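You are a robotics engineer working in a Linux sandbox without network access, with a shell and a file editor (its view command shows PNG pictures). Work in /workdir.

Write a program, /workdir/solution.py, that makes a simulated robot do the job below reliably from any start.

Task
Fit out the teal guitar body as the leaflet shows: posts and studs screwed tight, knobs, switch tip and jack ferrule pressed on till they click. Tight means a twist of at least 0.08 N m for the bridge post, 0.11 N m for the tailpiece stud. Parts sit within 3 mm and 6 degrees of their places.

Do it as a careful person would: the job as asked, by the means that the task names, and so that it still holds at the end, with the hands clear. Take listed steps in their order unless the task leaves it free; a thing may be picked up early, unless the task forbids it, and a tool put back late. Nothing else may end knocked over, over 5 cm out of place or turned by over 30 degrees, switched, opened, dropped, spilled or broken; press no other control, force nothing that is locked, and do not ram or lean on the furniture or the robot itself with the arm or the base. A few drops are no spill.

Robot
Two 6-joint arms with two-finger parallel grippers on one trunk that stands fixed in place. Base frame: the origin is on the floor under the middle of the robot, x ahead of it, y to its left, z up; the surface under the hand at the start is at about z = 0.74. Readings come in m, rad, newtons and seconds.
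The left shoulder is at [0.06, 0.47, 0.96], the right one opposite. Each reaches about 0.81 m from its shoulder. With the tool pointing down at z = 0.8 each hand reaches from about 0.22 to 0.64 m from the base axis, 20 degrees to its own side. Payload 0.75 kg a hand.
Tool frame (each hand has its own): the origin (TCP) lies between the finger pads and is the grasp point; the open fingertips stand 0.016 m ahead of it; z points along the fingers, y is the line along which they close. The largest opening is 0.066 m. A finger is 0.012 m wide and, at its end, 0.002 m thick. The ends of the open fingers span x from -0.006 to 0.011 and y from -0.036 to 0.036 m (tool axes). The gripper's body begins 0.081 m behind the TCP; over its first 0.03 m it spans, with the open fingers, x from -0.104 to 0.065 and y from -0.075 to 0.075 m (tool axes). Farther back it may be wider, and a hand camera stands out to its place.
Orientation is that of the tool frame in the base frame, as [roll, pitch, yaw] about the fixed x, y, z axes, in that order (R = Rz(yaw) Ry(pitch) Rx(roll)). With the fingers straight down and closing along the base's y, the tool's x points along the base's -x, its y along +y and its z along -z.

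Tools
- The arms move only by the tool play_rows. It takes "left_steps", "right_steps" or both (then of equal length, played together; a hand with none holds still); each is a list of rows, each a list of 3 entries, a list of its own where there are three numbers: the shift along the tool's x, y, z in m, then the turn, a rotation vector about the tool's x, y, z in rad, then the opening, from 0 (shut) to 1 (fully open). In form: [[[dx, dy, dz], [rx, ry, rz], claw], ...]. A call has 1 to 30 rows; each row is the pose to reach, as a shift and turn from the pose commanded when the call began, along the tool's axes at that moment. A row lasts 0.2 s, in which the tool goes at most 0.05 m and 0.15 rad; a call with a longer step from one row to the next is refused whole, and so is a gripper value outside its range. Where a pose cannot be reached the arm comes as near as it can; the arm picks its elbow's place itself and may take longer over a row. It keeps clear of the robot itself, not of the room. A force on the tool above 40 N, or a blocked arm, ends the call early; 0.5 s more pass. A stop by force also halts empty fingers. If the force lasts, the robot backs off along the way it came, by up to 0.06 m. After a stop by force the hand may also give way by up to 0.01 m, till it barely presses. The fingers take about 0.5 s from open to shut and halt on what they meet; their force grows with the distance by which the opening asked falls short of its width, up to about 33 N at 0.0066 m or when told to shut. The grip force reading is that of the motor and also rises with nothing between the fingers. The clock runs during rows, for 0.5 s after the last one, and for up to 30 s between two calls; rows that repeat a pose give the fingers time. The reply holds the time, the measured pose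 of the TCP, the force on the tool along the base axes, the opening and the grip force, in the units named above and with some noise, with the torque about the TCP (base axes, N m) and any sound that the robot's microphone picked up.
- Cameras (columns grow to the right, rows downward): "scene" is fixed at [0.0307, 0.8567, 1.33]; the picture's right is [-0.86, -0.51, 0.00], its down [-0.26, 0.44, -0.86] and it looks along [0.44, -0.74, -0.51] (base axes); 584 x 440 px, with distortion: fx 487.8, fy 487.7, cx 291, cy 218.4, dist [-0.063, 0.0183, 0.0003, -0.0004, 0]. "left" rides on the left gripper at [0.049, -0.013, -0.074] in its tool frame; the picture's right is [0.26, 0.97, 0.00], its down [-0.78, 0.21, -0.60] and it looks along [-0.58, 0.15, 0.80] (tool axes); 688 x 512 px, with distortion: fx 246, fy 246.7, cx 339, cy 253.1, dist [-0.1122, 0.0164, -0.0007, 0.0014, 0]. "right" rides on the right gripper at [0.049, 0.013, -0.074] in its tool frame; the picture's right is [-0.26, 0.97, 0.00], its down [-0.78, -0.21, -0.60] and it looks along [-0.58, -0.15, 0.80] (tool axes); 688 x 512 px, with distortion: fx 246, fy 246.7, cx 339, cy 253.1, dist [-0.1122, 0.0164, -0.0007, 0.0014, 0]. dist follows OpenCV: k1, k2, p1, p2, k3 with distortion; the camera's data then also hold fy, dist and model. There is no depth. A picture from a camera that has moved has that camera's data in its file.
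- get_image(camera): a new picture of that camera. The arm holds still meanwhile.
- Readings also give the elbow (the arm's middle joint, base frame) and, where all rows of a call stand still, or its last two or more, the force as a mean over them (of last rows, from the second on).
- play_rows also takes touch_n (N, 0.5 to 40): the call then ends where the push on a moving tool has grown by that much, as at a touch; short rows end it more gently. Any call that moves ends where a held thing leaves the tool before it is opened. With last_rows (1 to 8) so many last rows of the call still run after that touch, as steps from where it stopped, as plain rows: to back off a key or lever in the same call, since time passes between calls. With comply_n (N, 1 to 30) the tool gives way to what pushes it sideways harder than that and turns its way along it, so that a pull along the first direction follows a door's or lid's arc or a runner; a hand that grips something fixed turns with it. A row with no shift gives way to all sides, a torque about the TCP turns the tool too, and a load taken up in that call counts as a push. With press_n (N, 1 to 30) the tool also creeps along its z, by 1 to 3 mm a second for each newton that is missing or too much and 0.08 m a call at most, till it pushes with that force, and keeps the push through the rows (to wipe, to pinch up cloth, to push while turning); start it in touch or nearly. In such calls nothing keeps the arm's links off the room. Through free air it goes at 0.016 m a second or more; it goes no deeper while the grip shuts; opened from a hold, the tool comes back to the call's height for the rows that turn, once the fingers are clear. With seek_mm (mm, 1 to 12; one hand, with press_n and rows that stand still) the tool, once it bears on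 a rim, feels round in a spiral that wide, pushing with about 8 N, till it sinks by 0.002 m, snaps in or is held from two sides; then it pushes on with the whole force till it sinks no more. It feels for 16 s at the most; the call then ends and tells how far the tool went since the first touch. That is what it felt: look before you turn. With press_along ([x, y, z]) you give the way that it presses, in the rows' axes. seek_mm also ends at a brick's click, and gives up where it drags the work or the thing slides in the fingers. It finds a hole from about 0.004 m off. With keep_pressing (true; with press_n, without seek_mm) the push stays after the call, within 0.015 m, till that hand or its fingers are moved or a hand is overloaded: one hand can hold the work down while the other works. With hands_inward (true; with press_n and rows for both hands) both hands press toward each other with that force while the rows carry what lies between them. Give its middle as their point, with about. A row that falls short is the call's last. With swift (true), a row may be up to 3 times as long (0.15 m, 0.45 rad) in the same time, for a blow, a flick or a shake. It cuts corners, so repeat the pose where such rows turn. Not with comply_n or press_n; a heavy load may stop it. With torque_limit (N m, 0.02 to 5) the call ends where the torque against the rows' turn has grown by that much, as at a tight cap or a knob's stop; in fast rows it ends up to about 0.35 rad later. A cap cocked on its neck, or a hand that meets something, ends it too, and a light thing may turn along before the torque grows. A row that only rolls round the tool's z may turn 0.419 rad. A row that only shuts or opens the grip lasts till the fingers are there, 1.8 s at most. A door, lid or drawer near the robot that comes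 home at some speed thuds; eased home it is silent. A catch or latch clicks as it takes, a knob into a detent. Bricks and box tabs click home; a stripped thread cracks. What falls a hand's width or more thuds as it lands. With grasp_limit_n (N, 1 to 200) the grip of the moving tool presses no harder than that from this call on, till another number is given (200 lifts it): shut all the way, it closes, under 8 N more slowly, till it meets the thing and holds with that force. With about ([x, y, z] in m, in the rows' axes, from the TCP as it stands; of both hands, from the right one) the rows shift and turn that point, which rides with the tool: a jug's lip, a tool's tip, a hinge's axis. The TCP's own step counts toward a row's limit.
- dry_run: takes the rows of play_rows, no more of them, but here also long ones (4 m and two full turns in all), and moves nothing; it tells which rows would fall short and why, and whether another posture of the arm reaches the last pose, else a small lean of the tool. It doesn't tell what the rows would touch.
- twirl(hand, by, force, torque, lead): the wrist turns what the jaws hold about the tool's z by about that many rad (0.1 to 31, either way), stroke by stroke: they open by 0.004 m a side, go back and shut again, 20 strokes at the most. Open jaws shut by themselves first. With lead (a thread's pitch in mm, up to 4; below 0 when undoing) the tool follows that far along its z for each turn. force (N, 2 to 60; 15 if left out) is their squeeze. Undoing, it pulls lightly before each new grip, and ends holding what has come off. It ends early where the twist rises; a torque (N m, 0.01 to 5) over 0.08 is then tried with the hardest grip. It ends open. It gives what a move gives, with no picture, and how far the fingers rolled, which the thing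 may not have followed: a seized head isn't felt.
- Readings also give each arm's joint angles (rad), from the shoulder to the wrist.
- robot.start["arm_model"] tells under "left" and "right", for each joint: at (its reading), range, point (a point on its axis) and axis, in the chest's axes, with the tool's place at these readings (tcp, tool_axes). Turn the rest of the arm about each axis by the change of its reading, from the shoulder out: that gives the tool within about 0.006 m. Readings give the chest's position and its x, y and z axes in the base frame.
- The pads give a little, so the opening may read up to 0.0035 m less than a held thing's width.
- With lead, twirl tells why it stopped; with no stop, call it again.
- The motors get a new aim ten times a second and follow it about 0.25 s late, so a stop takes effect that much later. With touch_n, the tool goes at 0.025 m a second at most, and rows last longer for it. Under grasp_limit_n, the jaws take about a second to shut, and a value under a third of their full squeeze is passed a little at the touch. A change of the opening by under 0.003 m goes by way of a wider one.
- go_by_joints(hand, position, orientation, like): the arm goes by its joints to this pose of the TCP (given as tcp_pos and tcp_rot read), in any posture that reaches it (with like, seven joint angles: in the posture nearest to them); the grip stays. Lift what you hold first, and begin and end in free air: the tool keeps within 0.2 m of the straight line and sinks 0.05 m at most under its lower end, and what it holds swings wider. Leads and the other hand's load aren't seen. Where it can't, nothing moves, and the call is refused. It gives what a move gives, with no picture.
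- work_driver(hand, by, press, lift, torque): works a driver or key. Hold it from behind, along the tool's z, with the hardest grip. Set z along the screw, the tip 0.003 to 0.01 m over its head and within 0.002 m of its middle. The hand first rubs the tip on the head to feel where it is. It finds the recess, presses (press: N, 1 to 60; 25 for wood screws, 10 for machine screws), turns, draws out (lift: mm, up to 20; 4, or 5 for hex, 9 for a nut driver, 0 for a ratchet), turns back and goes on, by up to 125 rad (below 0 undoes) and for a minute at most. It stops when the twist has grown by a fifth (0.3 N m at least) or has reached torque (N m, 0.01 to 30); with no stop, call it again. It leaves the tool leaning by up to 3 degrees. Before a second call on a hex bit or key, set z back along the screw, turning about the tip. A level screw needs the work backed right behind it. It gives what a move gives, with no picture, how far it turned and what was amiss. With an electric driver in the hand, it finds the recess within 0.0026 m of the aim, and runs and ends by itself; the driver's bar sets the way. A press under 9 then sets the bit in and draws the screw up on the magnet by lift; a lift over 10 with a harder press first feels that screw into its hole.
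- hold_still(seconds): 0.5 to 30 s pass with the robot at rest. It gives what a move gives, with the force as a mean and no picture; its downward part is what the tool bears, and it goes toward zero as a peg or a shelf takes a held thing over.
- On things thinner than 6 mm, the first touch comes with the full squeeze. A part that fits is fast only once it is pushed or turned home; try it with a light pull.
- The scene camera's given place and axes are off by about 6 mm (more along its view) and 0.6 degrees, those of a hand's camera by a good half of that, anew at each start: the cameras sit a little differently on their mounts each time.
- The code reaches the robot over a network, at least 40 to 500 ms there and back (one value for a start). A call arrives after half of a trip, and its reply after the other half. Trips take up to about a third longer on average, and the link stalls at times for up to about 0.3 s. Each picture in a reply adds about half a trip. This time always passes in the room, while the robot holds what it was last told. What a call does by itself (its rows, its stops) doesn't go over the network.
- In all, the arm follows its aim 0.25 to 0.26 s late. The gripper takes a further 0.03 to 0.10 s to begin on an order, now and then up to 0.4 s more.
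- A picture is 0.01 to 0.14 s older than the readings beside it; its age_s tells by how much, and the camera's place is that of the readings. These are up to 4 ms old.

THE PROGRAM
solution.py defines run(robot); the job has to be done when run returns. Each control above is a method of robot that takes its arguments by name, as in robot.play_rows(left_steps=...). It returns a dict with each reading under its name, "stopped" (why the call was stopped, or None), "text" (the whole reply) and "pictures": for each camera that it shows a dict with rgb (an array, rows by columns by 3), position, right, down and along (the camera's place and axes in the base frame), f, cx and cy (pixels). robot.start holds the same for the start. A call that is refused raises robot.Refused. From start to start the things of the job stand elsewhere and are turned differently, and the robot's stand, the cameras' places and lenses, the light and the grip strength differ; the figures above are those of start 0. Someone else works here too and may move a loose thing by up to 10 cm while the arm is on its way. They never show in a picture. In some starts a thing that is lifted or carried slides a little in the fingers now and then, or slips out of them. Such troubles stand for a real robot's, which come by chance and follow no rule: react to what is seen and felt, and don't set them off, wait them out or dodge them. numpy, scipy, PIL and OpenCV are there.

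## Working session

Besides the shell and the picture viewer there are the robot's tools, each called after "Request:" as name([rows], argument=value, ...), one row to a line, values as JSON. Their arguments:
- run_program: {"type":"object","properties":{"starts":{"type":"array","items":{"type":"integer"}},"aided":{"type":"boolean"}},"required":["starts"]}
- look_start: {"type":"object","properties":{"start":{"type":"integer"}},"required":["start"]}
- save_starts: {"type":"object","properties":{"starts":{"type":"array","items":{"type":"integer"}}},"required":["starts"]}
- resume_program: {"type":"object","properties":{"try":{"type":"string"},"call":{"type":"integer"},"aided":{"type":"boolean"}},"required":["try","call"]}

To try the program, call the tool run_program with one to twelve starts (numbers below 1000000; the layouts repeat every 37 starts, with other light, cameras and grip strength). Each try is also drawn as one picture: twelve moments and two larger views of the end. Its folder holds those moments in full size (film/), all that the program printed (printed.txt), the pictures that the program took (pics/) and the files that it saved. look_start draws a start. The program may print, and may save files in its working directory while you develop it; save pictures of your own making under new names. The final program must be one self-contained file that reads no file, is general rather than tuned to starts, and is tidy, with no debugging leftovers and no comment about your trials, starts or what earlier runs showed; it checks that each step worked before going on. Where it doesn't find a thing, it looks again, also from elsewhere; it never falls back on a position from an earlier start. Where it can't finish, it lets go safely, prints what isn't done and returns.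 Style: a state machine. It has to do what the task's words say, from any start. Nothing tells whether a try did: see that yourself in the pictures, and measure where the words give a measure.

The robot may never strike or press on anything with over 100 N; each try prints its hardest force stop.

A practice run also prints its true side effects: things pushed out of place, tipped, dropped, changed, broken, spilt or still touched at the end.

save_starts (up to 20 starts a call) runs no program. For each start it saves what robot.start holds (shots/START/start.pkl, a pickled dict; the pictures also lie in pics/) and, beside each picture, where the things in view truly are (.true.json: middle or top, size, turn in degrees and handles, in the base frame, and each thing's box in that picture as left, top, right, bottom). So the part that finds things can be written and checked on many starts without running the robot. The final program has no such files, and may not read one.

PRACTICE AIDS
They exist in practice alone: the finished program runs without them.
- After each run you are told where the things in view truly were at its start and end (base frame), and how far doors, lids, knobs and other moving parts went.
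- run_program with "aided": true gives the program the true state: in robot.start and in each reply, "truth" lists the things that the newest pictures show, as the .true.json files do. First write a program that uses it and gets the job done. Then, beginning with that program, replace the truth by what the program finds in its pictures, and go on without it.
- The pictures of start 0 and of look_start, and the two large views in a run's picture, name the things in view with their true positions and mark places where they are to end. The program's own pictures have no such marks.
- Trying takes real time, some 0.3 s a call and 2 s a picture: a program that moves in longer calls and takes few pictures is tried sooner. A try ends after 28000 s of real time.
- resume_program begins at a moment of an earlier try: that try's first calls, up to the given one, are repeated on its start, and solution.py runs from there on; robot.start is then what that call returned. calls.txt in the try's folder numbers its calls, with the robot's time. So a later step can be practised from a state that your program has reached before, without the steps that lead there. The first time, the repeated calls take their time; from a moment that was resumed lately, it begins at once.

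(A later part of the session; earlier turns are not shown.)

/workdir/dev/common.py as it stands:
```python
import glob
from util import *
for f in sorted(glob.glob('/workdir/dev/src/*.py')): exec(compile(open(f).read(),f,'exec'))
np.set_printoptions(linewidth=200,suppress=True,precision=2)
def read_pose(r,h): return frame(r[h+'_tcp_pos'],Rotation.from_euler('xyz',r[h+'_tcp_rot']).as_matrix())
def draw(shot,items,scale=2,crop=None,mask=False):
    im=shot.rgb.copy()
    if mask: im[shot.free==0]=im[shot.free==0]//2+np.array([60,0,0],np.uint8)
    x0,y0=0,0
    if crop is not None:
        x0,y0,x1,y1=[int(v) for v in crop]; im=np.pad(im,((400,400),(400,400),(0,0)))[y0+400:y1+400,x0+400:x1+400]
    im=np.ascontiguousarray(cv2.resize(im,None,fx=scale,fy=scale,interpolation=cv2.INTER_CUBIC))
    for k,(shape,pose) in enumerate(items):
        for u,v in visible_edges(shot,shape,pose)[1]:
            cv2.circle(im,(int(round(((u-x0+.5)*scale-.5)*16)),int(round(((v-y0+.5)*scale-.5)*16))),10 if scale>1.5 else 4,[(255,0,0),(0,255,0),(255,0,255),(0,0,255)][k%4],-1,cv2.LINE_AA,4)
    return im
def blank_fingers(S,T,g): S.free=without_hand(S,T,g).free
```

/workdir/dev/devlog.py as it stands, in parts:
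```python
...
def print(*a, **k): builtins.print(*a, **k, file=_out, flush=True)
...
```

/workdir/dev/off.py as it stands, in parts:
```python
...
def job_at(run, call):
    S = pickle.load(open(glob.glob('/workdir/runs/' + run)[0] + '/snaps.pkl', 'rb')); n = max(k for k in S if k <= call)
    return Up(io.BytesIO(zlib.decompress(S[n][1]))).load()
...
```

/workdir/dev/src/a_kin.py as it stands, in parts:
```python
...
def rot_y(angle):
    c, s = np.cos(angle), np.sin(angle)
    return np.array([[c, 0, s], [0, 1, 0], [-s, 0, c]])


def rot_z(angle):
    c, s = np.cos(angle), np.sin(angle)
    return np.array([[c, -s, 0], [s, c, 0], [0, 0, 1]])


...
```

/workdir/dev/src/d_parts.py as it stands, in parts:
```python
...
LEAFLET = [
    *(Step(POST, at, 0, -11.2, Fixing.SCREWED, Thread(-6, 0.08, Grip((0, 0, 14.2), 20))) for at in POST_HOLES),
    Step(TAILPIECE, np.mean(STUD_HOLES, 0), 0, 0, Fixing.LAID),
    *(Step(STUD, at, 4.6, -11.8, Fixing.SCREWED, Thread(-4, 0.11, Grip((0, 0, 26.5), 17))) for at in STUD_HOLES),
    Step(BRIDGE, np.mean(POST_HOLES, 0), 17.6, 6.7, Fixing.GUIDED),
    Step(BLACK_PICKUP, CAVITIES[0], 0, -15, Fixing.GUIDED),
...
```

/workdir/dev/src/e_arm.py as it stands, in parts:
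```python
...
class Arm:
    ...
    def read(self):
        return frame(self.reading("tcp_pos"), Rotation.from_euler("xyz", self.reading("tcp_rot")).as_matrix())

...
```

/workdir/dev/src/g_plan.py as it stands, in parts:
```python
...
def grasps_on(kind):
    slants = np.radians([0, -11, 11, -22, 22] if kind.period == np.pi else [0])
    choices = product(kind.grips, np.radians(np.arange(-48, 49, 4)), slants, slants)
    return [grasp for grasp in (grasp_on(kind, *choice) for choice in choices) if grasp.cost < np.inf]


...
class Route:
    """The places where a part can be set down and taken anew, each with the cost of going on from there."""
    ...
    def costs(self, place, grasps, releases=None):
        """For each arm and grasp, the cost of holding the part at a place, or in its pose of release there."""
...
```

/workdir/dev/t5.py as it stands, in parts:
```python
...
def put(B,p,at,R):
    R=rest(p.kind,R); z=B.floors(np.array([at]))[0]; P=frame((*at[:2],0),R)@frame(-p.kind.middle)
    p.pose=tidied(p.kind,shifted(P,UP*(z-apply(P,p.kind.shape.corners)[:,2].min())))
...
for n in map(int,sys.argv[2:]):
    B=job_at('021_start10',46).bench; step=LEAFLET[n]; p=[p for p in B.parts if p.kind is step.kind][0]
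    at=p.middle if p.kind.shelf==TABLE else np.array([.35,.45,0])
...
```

```bash
cd /workdir/dev; cat src/f_bench.py src/e_arm.py
```

```text
# ---------------------------------------------------------------- what is known of the bench

@dataclass(eq=False)
class Part:
    kind: Kind
    pose: np.ndarray
    step: Step = None       # set once the part is in its seat
    fast: bool = False      # whether it is home there
    sure: bool = False      # whether its loose pose was made out from several sides

    @property
    def middle(self):
        return apply(self.pose, self.kind.middle)

    @property
    def top(self):
        return np.concatenate(self.solids())[:, 2].max()

    def solids(self):
        return list(self.kind.shape.solids(self.pose))


def tidied(kind, pose):
    """An almost upright pose made level; a lying round part turned so that its y is level."""
    if tilt_of(pose) < 0.1:
        return frame(apply(pose, kind.middle) - kind.middle, rot_z(yaw_of(pose)))
    if kind.period:
        return pose
    return frame(pose[:3, 3], rot_z(np.arctan2(pose[1, 2], pose[0, 2])) @ rot_y(tilt_of(pose)))


class Bench:
    """The body, the parts and the fixtures, as the cameras have found them."""

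    SIDES = {"left": (GUARD, WASHER, VOLUME_KNOB, TONE_KNOB, FERRULE, TIP),
             "right": (RACK, RING, BRIDGE, TAILPIECE, BLACK_PICKUP, SILVER_PICKUP, POST, STUD)}

    def __init__(self, robot):
        self.readings = dict(robot.start)
        self.calibration = Calibration(frame((0.47, 0.08, FACE), rot_z(-np.pi / 2)))
        self.arms = [Arm(robot, self.readings, self.calibration, name) for name in self.SIDES]
        self.parts, self.decoys = [], []
        self.fixtures = []      # convex clouds of points

    @property
    def body(self):
        return self.calibration.body()

    def missing(self, kind):
        return max(1, sum(step.kind is kind for step in LEAFLET)) - sum(part.kind is kind for part in self.parts)

    def floors(self, points):
        """The height of the table or of the body's face under some points."""
        return np.where(depth_in_body(apply(inverse(self.body), points)) > 0, FACE, TABLE)

    def reach(self, point):
        """The nearer arm, and a pose that points at a point as steeply as that arm can."""
        arm = min(self.arms, key=lambda each: norm(point - each.linkage.shoulder))
        beyond = norm((point - arm.linkage.shoulder)[:2]) - 0.584
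        return arm, arm.over(point, lean=max(0, beyond) / (arm.linkage.HAND + FINGERTIP))

    def solids(self, but=None):
        return [solid for part in self.parts if part is not but for solid in part.solids()]

    def relief(self, but=None):
        relief = Relief()
        relief.fill(apply(self.body, BODY.rim * MM), FACE)
        for pocket in POCKETS:
            relief.fill(apply(self.body, np.c_[pocket, np.zeros(4)] * MM), FACE - POCKET_DEPTH * MM)
        for solid in [*BODY.solids(self.body), *self.fixtures, *self.solids(but)]:
            relief.add(solid)
        return relief

    def add_leaflet(self, shots):
        stand = find_leaflet(shots, self.body)
        self.fixtures.append(apply(stand, np.array(list(product((0, 150), (-214, 214), [3]))) * MM))
        for up in range(0, 300, 15):
            strip = [on_leaflet(*corner) - (5 * MM, 0, 0) for corner in product((-217, 217), (up, up + 15))]
            self.fixtures.append(apply(stand, np.array(strip)))

    def learn(self, arm, fit):
        """Improves the calibration by a fit of the body. All that was placed by means of the old one moves along."""
        old, new = copy(self.calibration), self.calibration
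        new.learn(arm, arm.read(), inverse(arm.pose) @ fit.pose, fit.information)

        def drift(point):
            if self.floors(point[None])[0] == FACE:
                return new.body() @ inverse(old.body())
            seer = self.arms[int(point[1] < 0)]
            tool = seer.over(np.array([min(point[0], 0.56), point[1], 0.9]))
            change = new.true_pose(seer, tool) @ inverse(old.true_pose(seer, tool))
            return twisted(np.eye(4), np.r_[(apply(change, point) - point)[:2], 0, 0, 0, yaw_of(change)], point)

        for part in self.parts + self.decoys:
            part.pose = drift(part.middle) @ part.pose
        self.fixtures = [apply(drift(solid.mean(0)), solid) for solid in self.fixtures]

    def find_body(self, arm):
        """Finds the body with an arm whose errors are not known yet."""
        fit = search_body(arm.look(), self.body, arm.pose[:3, 3])
        if fit.support > 0.7:
            self.learn(arm, fit)
        return fit.support > 0.7

    def look(self, arm, reaches=(4, 2.5, 1.5, 1.5)):
        """Takes a shot, and improves the calibration by what it shows of the body, which may have been nudged."""
        shot, pivot = arm.look(), arm.pose[:3, 3]
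        clear = shot.without([solid for solid in self.solids() if solid[:, 2].max() > FACE])
        prior = np.linalg.inv(25 * self.calibration.doubt(arm, arm.read()))
        fit = fit_shape([clear], BODY, self.body, prior, reaches, pivot)
        if fit.support < 0.65 and fit.length > 200:
            moved = search_shape([clear], BODY, self.body, looseness((5, 5, 0.3), (0.1, 0.1, 1.5)), 0.75, 20)
            if moved.support < 0.5:
                moved = search_body(clear, self.body, pivot)
            if moved.support > max(0.7, fit.support + 0.2) and moved.length > 200:
                self.calibration.loosen_body(5 * MM + apart(moved.pose, self.body))
                fit = fit_shape([clear], BODY, moved.pose, prior, reaches, pivot)
        if fit.support > 0.65 and fit.length > 200:
            self.learn(arm, fit)
            shot.camera = arm.pose @ arm.mount
        return shot

    def doubt(self, shots, kind, pose, relief):
        """What speaks against a part at a pose: a wrong colour, and something else in its room."""
        buried = relief.buries(apply(pose, kind.filling) + 2 * MM * UP)
        return 2 * colour_misfit(shots, kind, pose) + 2 * buried + 8 * buried ** 2

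    def unexplained(self, shots, fixtures):
        """The shots without what is known already."""
        known = [*apply(self.body, np.array(BODY.walls)), *BODY.solids(self.body), *self.solids(), *fixtures]
        return [shot.without(known, 1) for shot in shots]

    def gather(self, shots, patch, kind):
        """Adds the parts of a kind that clearly stand where such parts are laid out."""
        relief, sightings = self.relief(), []
        rest = self.unexplained(shots, self.fixtures if kind.shelf == TABLE else [])
        for guess in spot_upright(rest, patch, kind, kind.shelf) + spot_upright(shots, patch, kind, kind.shelf):
            fit = fit_shape(shots, kind.shape, guess, looseness((3, 3, 1), (0.3, 0.3, 3)), (3, 2, 1.5))
            merit = fit.support / kind.support - self.doubt(shots, kind, fit.pose, relief)
            if merit > 0.6 and fit.length > 60:
                sightings.append((merit, Part(kind, tidied(kind, fit.pose))))
        for _, part in sorted(sightings, key=lambda sighting: -sighting[0]):
            if self.missing(kind) and all(apart(part.pose, other.pose) > 15 * MM for other in self.parts):
                self.parts.append(part)

    def weigh(self, shots, kind, guesses, evidence):
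        """The credible fits of a part that may lie anyhow, best first."""
        relief, shape, fits = self.relief(), kind.shape.evened(), []
        for guess in guesses:
            fit = fit_shape(shots, shape, guess, looseness((4, 4, 6), 10), (8, 5, 3, 2, 1.5), apply(guess, kind.middle))
            middle = apply(fit.pose, kind.middle)[None]
            perched = relief.buries(middle + UP * (self.floors(middle) + MM - middle[0, 2]))
            doubt = self.doubt(shots, kind, fit.pose, relief) + 0.2 * tilt_of(fit.pose) + 1.2 * perched
            known = any(decoy.kind is kind and norm(decoy.middle - middle) < 4 * MM
                        and decoy.pose[:3, 2] @ fit.pose[:3, 2] > 0.9 for decoy in self.decoys)
            if fit.support > 0.39 + 0.07 * doubt and fit.evidence > evidence + 2 * doubt and not known:
                fits.append((fit.evidence / (2 + doubt), fit))
        return [fit for _, fit in sorted(fits, key=lambda pair: -pair[0])]

    def suspects(self, shots, patch, kind):
        """Fits of a part that may lie anywhere, even on other things."""
        guesses, relief = [], self.relief()
        for some in (self.unexplained(shots, self.fixtures), shots):
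            guesses += spot_fallen(some, kind, relief)[:70]
            guesses += [pose for floor in {TABLE, FACE, kind.shelf} for pose in spot_upright(some, patch, kind, floor)]
        return self.weigh(shots, kind, guesses, 2.8)

    def confirm(self, shot, part):
        """Corrects a loose part's pose by a close shot; tells whether it is there."""
        kind, lying = part.kind, tilt_of(part.pose) > 0.1
        prior = looseness((3, 3, 1), 1.5 if lying else (0.3, 0.3, 2))
        shape = kind.shape.evened() if lying else kind.shape
        fit = search_shape([shot], shape, part.pose, prior, 0.85 * kind.support, 20, part.middle)
        there = fit.support > (0.5 if part.sure else 0.75) * kind.support
        if there:
            part.pose = tidied(kind, fit.pose)
        return there

    def examine(self, shots, part):
        """The fit of a part where it should sit, unless there is a clearly better one round about."""
        kind, others = part.kind, [solid for solid in self.solids(but=part) if solid[:, 2].max() > part.top + 3 * MM]
        shape = kind.shape.above((FACE - part.pose[2, 3]) / MM - 0.5)
        shots = [shot.without(others, 1) for shot in shots]
        seated = search_shape(shots, shape, part.pose, looseness((0.6, 0.6, 1), 0.7), kind.support, 4, part.middle)
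        best = search_shape(shots, shape, part.pose, looseness((2.5, 2.5, 4), 6), kind.support, 25, part.middle)
        return best if best.support > seated.support + 0.1 else seated


# ---------------------------------------------------------------- the arms

DOWN = np.diag([-1.0, 1, -1])
PAD_END = np.array([FINGER_OFFSET, 0, FINGERTIP])


class Arm:
    """Moves one hand through true poses and takes its pictures."""

    STIFFNESS = np.array([600, 290, 280, 250, 110, 35.0])
    LONGEST = 0.6

    def __init__(self, robot, readings, calibration, name):
        self.robot, self.readings, self.calibration, self.name = robot, readings, calibration, name
        self.side = 1 if name == "left" else -1
        shoulder = np.add(readings["chest position"], readings["arm_model"][name]["point"][1])
        self.linkage = Linkage(shoulder.round(3))
        self.command, self.opening, self.clicked = self.read(), FULL_GAP, False
        self.mount = inverse(self.read()) @ camera_of(readings["pictures"][name])

    def reading(self, what):
        return np.array(self.readings[f"{self.name}_{what}"], float)

    def read(self):
        return frame(self.reading("tcp_pos"), Rotation.from_euler("xyz", self.reading("tcp_rot")).as_matrix())

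    @property
    def pose(self):
        return self.calibration.true_pose(self, self.read())

    @property
    def gap(self):
        return float(self.reading("finger_gap"))

    def joints(self, pose=None):
        """The joint angles as they read now, or as they would read at a true pose."""
        if pose is None:
            return self.linkage.joints(self.read())
        wrist = self.linkage.wrist(pose)
        pose = shifted(pose, wrist * (1, 1, 0) * min(0, self.LONGEST / norm(wrist) - 1))
        return self.linkage.joints(self.calibration.read_pose(self, pose))

    def strain(self, poses):
        """How awkward poses are for the arm; infinite where they are out of its range."""
        q, stretch = self.linkage.joints(poses), self.linkage.stretch(poses)
        shares = np.maximum(0, [(stretch - 0.57) / 0.026, (0.24 - stretch) / 0.08, (abs(q[..., 3]) - 1.2) / 1.2,
                                (0.6 - q[..., 4]) / 0.3, (q[..., 4] - 1.85) / 0.22, (abs(q[..., 5]) - 2.3) / 0.58])
        return np.where(shares.max(0) < 1, (shares ** 2).sum(0) + 0.1 * abs(q[..., 5]), np.inf)

    def over(self, point, yaw=None, lean=0.0):
        """The pose that points down at a point, leaning away from the shoulder."""
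        x, y, _ = point - self.linkage.shoulder
        outward, yaw = np.arctan2(y, x), -0.26 * self.side if yaw is None else yaw
        return frame(point, rot_z(outward) @ rot_y(-lean) @ rot_z(yaw - outward) @ DOWN)

    def call(self, control, **arguments):
        reply = getattr(self.robot, control)(**arguments)
        self.readings.update(reply)
        heard = str(reply.get("heard"))
        self.clicked = (self.clicked or "snap" in heard) and heard.rfind("pop") <= heard.rfind("snap")
        return reply

    def picture(self):
        return Shot(self.robot.get_image(camera=self.name)["pictures"][self.name])

    def look(self):
        shot, pose = self.picture(), self.pose
        shot.camera = pose @ self.mount
        return without_hand(shot, pose, self.gap)

    def find_mount(self):
        """Finds the camera's place on the hand from the outline of the open fingers."""
        shot = self.picture()
        shot.camera = self.mount
        fit = fit_shape([shot], finger_shape(self.gap), np.eye(4), looseness(5, 0.22),
                        (30, 20, 12, 7, 4, 2, 1.5), self.mount[:3, 3])
        if fit.support > 0.85:
            self.mount = inverse(fit.pose) @ self.mount
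        return fit.support > 0.85

    def lags(self, q):
        """By how much an aim must lead each joint: against its weight, and against its friction."""
        tool, points, _ = self.linkage.chain(q)
        reach, forearm = norm((points[3] + tool[:3, 3] - 2 * points[0])[:2]) / 2, norm((points[3] - points[2])[:2])
        return (np.array([0, -0.04 * reach, -0.03 * forearm, 0, 0, 0]),
                np.array([0.0015, 0.003 + 0.021 * reach, 0.005, 0.002, 0.002, 0.002]))

    def aim(self, pose, push=0.0, sinking=1):
        """The command with which the hand sinks (or rises) to a pose and bears down there with a force."""
        q = self.joints(pose)
        weight, friction = self.lags(q)
        give = push * self.linkage.jacobian(q)[2] / self.STIFFNESS
        return self.linkage.tool(q + weight + sinking * friction * np.eye(6)[1] - give)

    def play(self, commands, **options):
        """Leads the command through the given ones; tells whether it got to the end."""
        for first in range(0, len(commands), 30):
            steps = [inverse(self.command) @ command for command in commands[first:first + 30]]
            rows = [[step[:3, 3].tolist(), rot_vector(step[:3, :3]).tolist(), self.opening / FULL_GAP] for step in steps]
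            if self.call("play_rows", **{f"{self.name}_steps": rows}, **options)["stopped"]:
                self.jump(self.aim(self.pose, sinking=0))
                return False
            self.command = commands[first + len(steps) - 1]
        return True

    def slide(self, *commands, step=30 * MM, **options):
        """Leads the command along straight lines."""
        rows = []
        for start, end in zip((self.command, *commands), commands):
            twist = twist_between(start, end)
            count = int(max(norm(twist[:3]) / step, norm(twist[3:]) / 0.145)) + 1
            rows += [twisted(start, twist * k / count) for k in range(1, count)] + [end]
        return self.play(rows, **options)

    def miss(self, pose, point=PAD_END):
        """The twist that is left from the tool to a pose, taken at a point of the tool."""
        return twist_between(self.pose @ frame(point), pose @ frame(point))

    def rise(self, by, step=12 * MM, way=UP):
        """Takes up the shoulder's slack and goes up."""
        return self.slide(*(self.aim(shifted(self.pose, way * height), sinking=-1) for height in (0, by)), step=step)

    def jump(self, command):
        """Sets the command outright. Rows only ever add to it, and after a stop it is not known exactly."""
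        q, s = self.linkage.joints(command), -self.side
        try:
            done = not self.call("go_by_joints", hand=self.name, position=command[:3, 3].tolist(),
                                 orientation=Rotation.from_matrix(command[:3, :3]).as_euler("xyz").tolist(),
                                 like=[s * q[0], q[1], 0.0, q[2], s * q[3], q[4], s * q[5]])["stopped"]
        except self.robot.Refused:
            done = False
        self.command = command if done else self.aim(self.pose, sinking=0)
        return done

    def swing(self, pose):
        """Goes by the joints, through free air."""
        goal = self.joints(pose)
        weight, friction = self.lags(goal)
        command = self.linkage.tool(goal + weight + friction * np.sign(goal - self.joints()))
        return self.jump(command) or self.slide(command) and self.jump(command)

    def grip(self, opening, **options):
        self.opening = float(np.clip(opening, 0, FULL_GAP))
        return self.play([self.command], **options)

    def roll(self, angle, axis, opening, pace, **options):
        """Sets the fingers and turns them about a line through the wrist; tells why it stopped early, if it did."""
        def turned(by):
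            return twisted(np.eye(4), np.r_[0, 0, 0, by * axis], -self.linkage.HAND * UP)
        before, self.opening = self.joints()[5], opening
        turns = np.linspace(0, angle, min(30, int(abs(angle) / pace) + 2))
        rows = [[turned(by)[:3, 3].round(7).tolist(), (by * axis).tolist(), opening / FULL_GAP] for by in turns]
        stop = self.call("play_rows", **{f"{self.name}_steps": rows}, **options)["stopped"] or ""
        self.command = self.command @ turned(self.joints()[5] - before if stop else angle)
        if stop:
            self.jump(self.command if "torque" in stop else self.aim(self.pose, sinking=0))
        return stop

    def travel(self, goal, relief, points, margin):
        """Goes up, across and down to a pose, so that the tool's points clear the relief by a margin."""
        start, shares = self.pose, np.linspace(0, 1, 81)
        first, last = self.linkage.joints(start), self.linkage.joints(goal)
        path = np.array([self.linkage.tool(first + share * (last - first)) for share in shares])
        path[:, :3, 3] = start[:3, 3] + shares[:, None] * (goal - start)[:3, 3]
        turn = max(norm(twist_between(a, b)[3:]) for a, b in zip(path, path[1:]))
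        stride = int(np.clip(min(0.135 / (turn + 1e-6), 80 * 36 * MM / (norm((goal - start)[:3, 3]) + 1e-6)), 1, 80))
        path[:, 2, 3] += np.maximum(0, relief.overlap(points, path) + margin)
        path[-1, 2, 3] = max(path[-1, 2, 3], goal[2, 3] + 12 * MM)
        path[:, 2, 3] = maximum_filter1d(path[:, 2, 3], 4 * stride + 1)
        rising = [self.aim(pose, sinking=-1) for pose in (start, path[0], path[0]) if path[0, 2, 3] > start[2, 3] + 5 * MM]
        across = [self.aim(pose, sinking=0) for pose in path[::-stride][::-1]]
        sinking = [self.aim(shifted(goal, UP * height)) for height in np.array([60, 35, 18, 7, 0]) * MM
                   if height <= path[-1, 2, 3] - goal[2, 3] + 1e-6]
        return self.slide(*rising, *across, self.aim(path[-1], sinking=-0.5), *sinking, step=45 * MM)


def camera_of(picture):
    left, _, right = np.linalg.svd(np.array([picture["right"], picture["down"], picture["along"]], float).T)
    return frame(picture["position"], left @ right)


# ---------------------------------------------------------------- room for the hands

class Relief:
    """The height of everything on the table, as a raster, and widened by several margins."""

    LOW, CELL, SIZE = np.array([0.0, -0.9]), 1.5 * MM, (700, 1200)
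    MARGINS = {1: 30.0, 2: 1.5, 4: 0.4, 7: 0.15}    # cells, and the cost of coming that near

    def __init__(self):
        self.heights = np.full(self.SIZE, TABLE, np.float32)

    def cells(self, points):
        return np.clip(((points[..., :2] - self.LOW) / self.CELL).round().astype(np.int32), 0, np.subtract(self.SIZE, 1))

    def fill(self, outline, height):
        cv2.fillPoly(self.heights, [np.ascontiguousarray(self.cells(outline)[:, ::-1], np.int32)], float(height))

    def add(self, points):
        """Raises the area that the points span to the highest of them."""
        cells = self.cells(points)
        (top, left), (bottom, right) = cells.min(0), cells.max(0) + 1
        outline = cv2.convexHull(np.ascontiguousarray((cells - (top, left))[:, ::-1], np.int32))
        area = cv2.fillPoly(np.zeros((bottom - top, right - left), np.float32), [outline], float(points[:, 2].max()))
        self.heights[top:bottom, left:right] = np.maximum(self.heights[top:bottom, left:right], area)

    def buries(self, points):
        """The share of the points that lie under the surface."""
        cells = self.cells(points)
        return (self.heights[cells[..., 0], cells[..., 1]] > points[..., 2]).mean(-1)

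    @cached_property
    def layers(self):
        discs = [cv2.getStructuringElement(cv2.MORPH_ELLIPSE, (2 * n + 1, 2 * n + 1)) for n in self.MARGINS]
        return np.dstack([cv2.dilate(self.heights, disc) for disc in discs])

    def depths(self, points, poses):
        """For each pose and margin, how deep the deepest of the points lies."""
        placed = points @ np.swapaxes(poses[:, :3, :3], 1, 2) + poses[:, None, :3, 3]
        cells = self.cells(placed)
        return (self.layers[cells[..., 0], cells[..., 1]] - placed[..., 2:].astype(np.float32)).max(1)

    def overlap(self, points, poses):
        return self.depths(points, poses)[:, -1]

    def cost(self, points, poses):
        """The fingertips may just reach the floor; anything deeper counts."""
        depths = np.maximum(self.depths(points, poses) / MM - 2, 0)
        return np.minimum(depths, 1) @ list(self.MARGINS.values()) + depths[:, 0]


def way_out(tool):
    """The steepest way up that keeps a part midway between the fingers, for a unit of height."""
    closing = tool[:3, 1]
    return (UP - closing * closing[2]) / max(0.3, 1 - closing[2] ** 2)


def hand_points(opening):
    """Points on the lower side of a hand, in the tool's frame."""
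    corners = np.array([[(4.9, 0, 16), (-4.9, 0, 16), (-4.9, 2, 16), (4.9, 2, 16)],
                        [(21, 4.5, -38), (-24.5, 5.3, -38), (-18, 26, -38), (21, 26, -38)]], float)
    corners = np.concatenate([corners, (corners + np.roll(corners, 1, 1)) / 2], 1)
    finger = np.concatenate([corners[0] + share * (corners[1] - corners[0]) for share in np.linspace(0, 1, 7) ** 1.5])
    finger = finger * MM + (FINGER_OFFSET, opening / 2, 0)
    housing = [(x, y, -72) for x in (-108, -70, -35, 0, 35) for y in (-78, -40, 0, 40, 78) if x > -50 or abs(y) < 50]
    housing += [(68, y, -64) for y in (-35, 0, 35)]
    return np.r_[finger, finger * (1, -1, 1), np.array(housing) * MM]
```

```bash
cd /workdir/dev; cat off.py; cat build.py; (time python3 t5.py 1 3 3 3) 2>&1 | tail -8
```

```text
# offline helpers: job_at(run, call), shots(run, calls)
import io, zlib, time
from v import *
import common
class Up(pickle.Unpickler):
    def persistent_load(s, p): return {'k': lambda v: KINDS[v], 's': lambda v: LEAFLET[v], 'r': lambda v: None, 'n': lambda v: None, 'c': lambda v: getattr(common, v)}[p[0]](p[1])
def job_at(run, call):
    S = pickle.load(open(glob.glob('/workdir/runs/' + run)[0] + '/snaps.pkl', 'rb')); n = max(k for k in S if k <= call)
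    return Up(io.BytesIO(zlib.decompress(S[n][1]))).load()
_c = {}
def shots(run, a, b):
    if run not in _c: _c.clear(); _c[run] = shots_of(run)
    L, out = _c[run]
    return [shot_at(out, n) for n in sorted(out) if a < n <= b and out[n][2]]
def truths(run, a, b, name):
    L, out = _c[run]; name = {'amber knob': 'volume knob', 'black knob': 'tone knob', 'bridge': 'guitar bridge', 'silver pickup': 'neck pickup', 'black pickup': 'bridge pickup', 'pickguard': 'white pickguard'}.get(name, name); T = {}
    for l in L:
        if a < l['n'] <= b:
            for t in l['reply'].get('truth') or []:
                if t['name'] == name: T[tuple(np.round(t['centre'], 2))] = t
    return list(T.values())
import sys,glob,pickle,base64
# usage: build.py [extra.py ...] [run:call]   |  build.py final
src=''.join(open(f).read() for f in sorted(glob.glob('/workdir/dev/src/*.py')))
if sys.argv[1:]!=['final']:
    src+=open('/workdir/dev/devlog.py').read()
    for a in sys.argv[1:]:
        if ':' in a:
            r,c=a.split(':'); S=pickle.load(open(f'/workdir/runs/{r}/snaps.pkl','rb')); print('resume at',S[int(c)][0])
            src+='RESUME = %r\n'%base64.b64encode(pickle.dumps((int(c),*S[int(c)])))
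        else: src+=open(a).read()
open('/workdir/solution.py','w').write(src); compile(src,'solution.py','exec')
tailpiece stud | t90 r c13 l46 w17>f0 l44 | t0 l c0 l0 w17>SEAT0 l0 1s
tailpiece stud | t89 r c13 l41 w17>f3 l45 | t0 l c0 l0 w17>SEAT0 l0 2s
tailpiece stud | t90 r c15 l46 w17>f0 l44 | t0 l c0 l0 w17>SEAT0 l0 2s

real	0m9.927s
user	0m9.864s
sys	0m0.210s
```

```bash
cd /workdir/dev; cat src/a_kin.py
```

```text
"""Fits out the guitar body in the order of its leaflet.

Everything is placed by sight: wire-frame models of the fingers, the body and the parts are fitted
to the edges in the hand cameras' pictures. The body doubles as the calibration target of the arms.
Poses are 4 x 4 matrices in metres; the models' own measures are given in millimetres.
"""
from collections import Counter
from copy import copy
from dataclasses import dataclass, field, replace
from enum import Enum, auto
from functools import cached_property
from itertools import product

import cv2
import numpy as np
from scipy.fft import fft2, ifft2
from scipy.interpolate import CubicSpline
from scipy.ndimage import gaussian_filter, gaussian_filter1d, maximum_filter1d
from scipy.spatial.transform import Rotation

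MM = 1e-3
UP = np.array([0.0, 0.0, 1.0])
norm = np.linalg.norm


# ---------------------------------------------------------------- poses

def rot_x(angle):
    c, s = np.cos(angle), np.sin(angle)
    return np.array([[1, 0, 0], [0, c, -s], [0, s, c]])


def rot_y(angle):
    c, s = np.cos(angle), np.sin(angle)
    return np.array([[c, 0, s], [0, 1, 0], [-s, 0, c]])


def rot_z(angle):
    c, s = np.cos(angle), np.sin(angle)
    return np.array([[c, -s, 0], [s, c, 0], [0, 0, 1]])


def rot(vector):
    return cv2.Rodrigues(np.array(vector, float))[0]


def rot_vector(matrix):
    return Rotation.from_matrix(matrix).as_rotvec()


def frame(position=(0, 0, 0), axes=np.eye(3)):
    pose = np.eye(4)
    pose[:3, :3], pose[:3, 3] = axes, position
    return pose


def inverse(pose):
    return frame(-pose[:3, :3].T @ pose[:3, 3], pose[:3, :3].T)


def apply(pose, points):
    return points @ pose[:3, :3].T + pose[:3, 3]


def spun(angle):
    return frame(axes=rot_z(angle))


def shifted(pose, shift):
    return frame(pose[:3, 3] + shift, pose[:3, :3])


def twisted(pose, twist, pivot=None):
    """The pose shifted by twist[:3] and turned by twist[3:] about the pivot, along the outer axes."""
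    pivot = pose[:3, 3] if pivot is None else pivot
    turn = rot(twist[3:])
    return frame(turn @ (pose[:3, 3] - pivot) + pivot + twist[:3], turn @ pose[:3, :3])


def twist_between(first, second):
    return np.r_[second[:3, 3] - first[:3, 3], rot_vector(second[:3, :3] @ first[:3, :3].T)]


def wrapped(angle, period=2 * np.pi):
    return (angle + period / 2) % period - period / 2


def yaw_of(pose):
    return np.arctan2(pose[1, 0], pose[0, 0])


def tilt_of(pose):
    return np.arccos(np.clip(pose[2, 2], -1, 1))


def lean_of(tools):
    return np.arccos(np.clip(-tools[..., 2, 2], -1, 1))


def apart(first, second):
    """The level distance between two poses."""
    return norm(first[:2, 3] - second[:2, 3])


def around(radius, count=16):
    angles = np.arange(count) * 2 * np.pi / count
    return radius * np.c_[np.cos(angles), np.sin(angles), 0 * angles]


# ---------------------------------------------------------------- kinematics

class Linkage:
    """One arm's six joints: waist, shoulder, elbow, forearm roll, wrist pitch, wrist roll."""

    TOOL = np.array([[0.0, 0, 1], [0, 1, 0], [-1, 0, 0]])
    UPPER, BEND, FORE, HAND = 0.30594, 0.1961, 0.3, 0.19973

    def __init__(self, shoulder):
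        self.shoulder = np.array(shoulder, float)

    def chain(self, q):
        """The tool's pose, a point on each joint's axis, and the axes."""
        waist = rot_z(q[0])
        elbow = self.shoulder + waist @ rot_y(q[1] + self.BEND)[:, 2] * self.UPPER
        fore = waist @ rot_y(q[1] + q[2] - np.pi / 2)
        wrist = elbow + fore[:, 0] * self.FORE
        hand = fore @ rot_x(q[3]) @ rot_y(q[4])
        tool = frame(wrist + hand[:, 0] * self.HAND, hand @ rot_x(q[5]) @ self.TOOL)
        points = np.array([self.shoulder, self.shoulder, elbow, wrist, wrist, wrist])
        return tool, points, np.array([UP, waist[:, 1], waist[:, 1], fore[:, 0], hand[:, 1], hand[:, 0]])

    def tool(self, q):
        return self.chain(q)[0]

    def jacobian(self, q):
        tool, points, axes = self.chain(q)
        return np.r_[np.cross(axes, tool[:3, 3] - points).T, axes.T]

    def wrist(self, pose):
        """The way from the shoulder to the wrist."""
        return pose[..., :3, 3] - pose[..., :3, 2] * self.HAND - self.shoulder

    def stretch(self, pose):
        return norm(self.wrist(pose), axis=-1)

    def joints(self, pose):
        """The joint angles for a pose or an array of poses."""
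        wrist, stretch = self.wrist(pose), self.stretch(pose)
        upper, fore, span = self.UPPER, self.FORE, np.clip(stretch, 0.02, self.UPPER + self.FORE - 1e-5)
        waist = np.arctan2(wrist[..., 1], wrist[..., 0])
        shoulder = (np.arccos(wrist[..., 2] / stretch) - self.BEND
                    - np.arccos((upper ** 2 + span ** 2 - fore ** 2) / (2 * upper * span)))
        elbow = np.pi + self.BEND - np.arccos((upper ** 2 + fore ** 2 - span ** 2) / (2 * upper * fore))
        dip = shoulder + elbow - np.pi / 2
        ahead = np.stack([np.cos(waist) * np.cos(dip), np.sin(waist) * np.cos(dip), -np.sin(dip)], -1)
        across = np.stack([-np.sin(waist), np.cos(waist), 0 * waist], -1)
        m = np.stack([ahead, across, np.cross(ahead, across)], -2) @ pose[..., :3, :3] @ self.TOOL.T
        return np.stack([waist, shoulder, elbow, np.arctan2(m[..., 1, 0], -m[..., 2, 0]),
                         np.arccos(np.clip(m[..., 0, 0], -1, 1)), np.arctan2(m[..., 0, 1], m[..., 0, 2])], -1)
```

```bash
cd /workdir/dev; (python3 t5.py 2 3 3 3 3 3 3 4 4 > /tmp/a.txt 2>&1 &) ; python3 t5.py 3 3 3 3 3 0 0 0 0 2>&1 | tail -8; sleep 8; cat /tmp/a.txt
```

```text
tailpiece stud | t179 r c41 l43 w17>t91 l45 | t89 r c33 l1 w17>t87 l0 | t89 r c33 l1 w17>t87 l0 | t89 r c33 l1 w17>t87 l0 | t89 r c33 l1 w17>t87 l0 | t89 r c33 l1 w17>t87 l0 | t89 r c33 l1 w17>t87 l0 2s
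tailpiece stud | t89 r c45 l1 w17>t87 l0 | t89 r c13 l41 w17>f3 l45 | t0 l c0 l0 w17>SEAT0 l0 1s
tailpiece stud | t179 r c41 l44 w17>t91 l45 | t89 r c33 l1 w17>t87 l0 | t89 r c33 l1 w17>t87 l0 | t89 r c33 l1 w17>t87 l0 | t89 r c33 l1 w17>t87 l0 | t89 r c33 l1 w17>t87 l0 | t89 r c33 l1 w17>t87 l0 2s
tailpiece stud | t90 r c45 l2 w17>t87 l0 | t89 r c13 l41 w17>f3 l45 | t0 l c0 l0 w17>SEAT0 l0 2s
bridge post | t63 r c12 l27 w19>SEAT0 l36 2s
bridge post | t125 r c32 l29 w19>t63 l33 | t63 r c6 l19 w19>SEAT0 l44 2s
bridge post | t63 r c5 l27 w19>SEAT0 l36 2s
bridge post | t89 r c8 l41 w19>SEAT0 l48 2s
tailpiece stud | t89 r c45 l1 w17>t87 l0 | t89 r c13 l41 w17>f3 l45 | t0 l c0 l0 w17>SEAT0 l0 2s
tailpiece stud | t89 r c12 l41 w17>f3 l45 | t0 l c0 l0 w17>SEAT0 l0 2s
tailpiece stud | t89 r c15 l41 w17>f3 l45 | t0 l c0 l0 w17>SEAT0 l0 1s
tailpiece stud | t89 r c13 l41 w17>f3 l45 | t0 l c0 l0 w17>SEAT0 l0 1s
tailpiece stud | t90 r c45 l2 w17>t87 l0 | t89 r c13 l41 w17>f3 l45 | t0 l c0 l0 w17>SEAT0 l0 1s
tailpiece stud | t90 r c16 l42 w17>f3 l45 | t0 l c0 l0 w17>SEAT0 l0 1s
tailpiece stud | t89 r c9 l41 w17>SEAT0 l48 1s
tailpiece stud | t90 r c12 l44 w17>SEAT0 l48 1s
```

```bash
cd /workdir/dev; cat > t7.py <<'EOF'
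import sys; sys.argv=['x','3']
exec(open('t5.py').read())
B=job_at('021_start10',46).bench; step=LEAFLET[3]; p=[p for p in B.parts if p.kind is step.kind][0]
r=Route(B,p,step); np.set_printoptions(linewidth=220,precision=0,suppress=True)
G=grasps_on(p.kind)
for (place,c,ly),on in zip(r.stages,r.onward):
    print((place[:3,3]*1e3).round(),c,ly,on)
    if ly>10: continue
    row=[]
    for h in np.arange(24)*np.pi/12:
        put(B,p,place[:3,3],rot_z(h)@rot_y(np.pi/2))
        row.append(r.costs(p.pose,G).min())
    print(np.array(row))
EOF
python3 t7.py
```

```text
[376.  -4. 785.] 0 30 4.078835885054691
[408.  -4. 785.] 0 30 4.228229973416214
[368.  28. 785.] 0 30 4.0318201620605905
[384. -36. 785.] 0 30 4.343359753768194
[416. -36. 785.] 0 30 4.727627810425667
[400.  44. 785.] 0 30 4.034560797751368
[336.  -4. 740.] 3 30 7.729511987040067
[304.  -4. 740.] 3 30 7.02824811632155
[336. -36. 740.] 3 30 7.3064883935946225
[312.  28. 740.] 3 30 7.303047274590793
[408. 412. 740.] 1 5 5.032971784075191
[19. 18. 13. 11.  9.  7.  6.  5.  4.  5.  7. 60.  8.  7.  5.  4.  5.  6.  7. 10. 12. 14. 18. 19.]
[368. 388. 740.] 1 5 5.023917117825208
[54. 54. 13. 10.  8.  7.  5.  5.  5.  7.  8. 50.  8.  7.  5.  5.  5.  7.  8. 11. 13. 17. 19. 55.]
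[352. 356. 740.] 1 5 5.0370354574913945
[18. 14. 12. 10.  8.  6.  5.  5.  7.  7.  8. 50.  7.  7.  5.  5.  6.  7.  9. 11. 14. 52. 21. 19.]
[360. 324. 740.] 1 5 5.030374361844156
[54. 13. 11.  9.  7.  6.  5.  5.  7.  7. 50.  8.  7.  5.  5.  5.  7. 57. 62. 65. 67. 62. 20. 55.]
[ 464. -316.  740.] 1 5 9.096155761970252
[51. 54. 56. 54. 54. 51. 48. 47. 46. 44. 44. 43. 38.  8.  8.  5.  4.  4.  5.  6.  7.  9. 11. 14.]
[ 496. -324.  740.] 1 5 9.092083243283874
[inf inf inf 67. 13. 53. 50. 48.  6.  6. 37.  6.  5.  8.  7.  4.  4.  4.  5.  6.  8. 10. 12. 15.]
[ 360. -284.  740.] 1 5 9.089126976139951
[15. 19. 48. 62. 55. 59. 63. 61.  7.  5.  5.  4.  7.  7. 50. 46.  7.  5.  7.  7.  6.  8. 43. 13.]
[ 384. -308.  740.] 1 5 9.091884321693676
[54. 56. 55. 48. 49. 52. 50.  8.  6.  5.  4.  5.  7.  8. 50.  7.  7.  6.  5.  5.  7.  9. 11. 45.]
```

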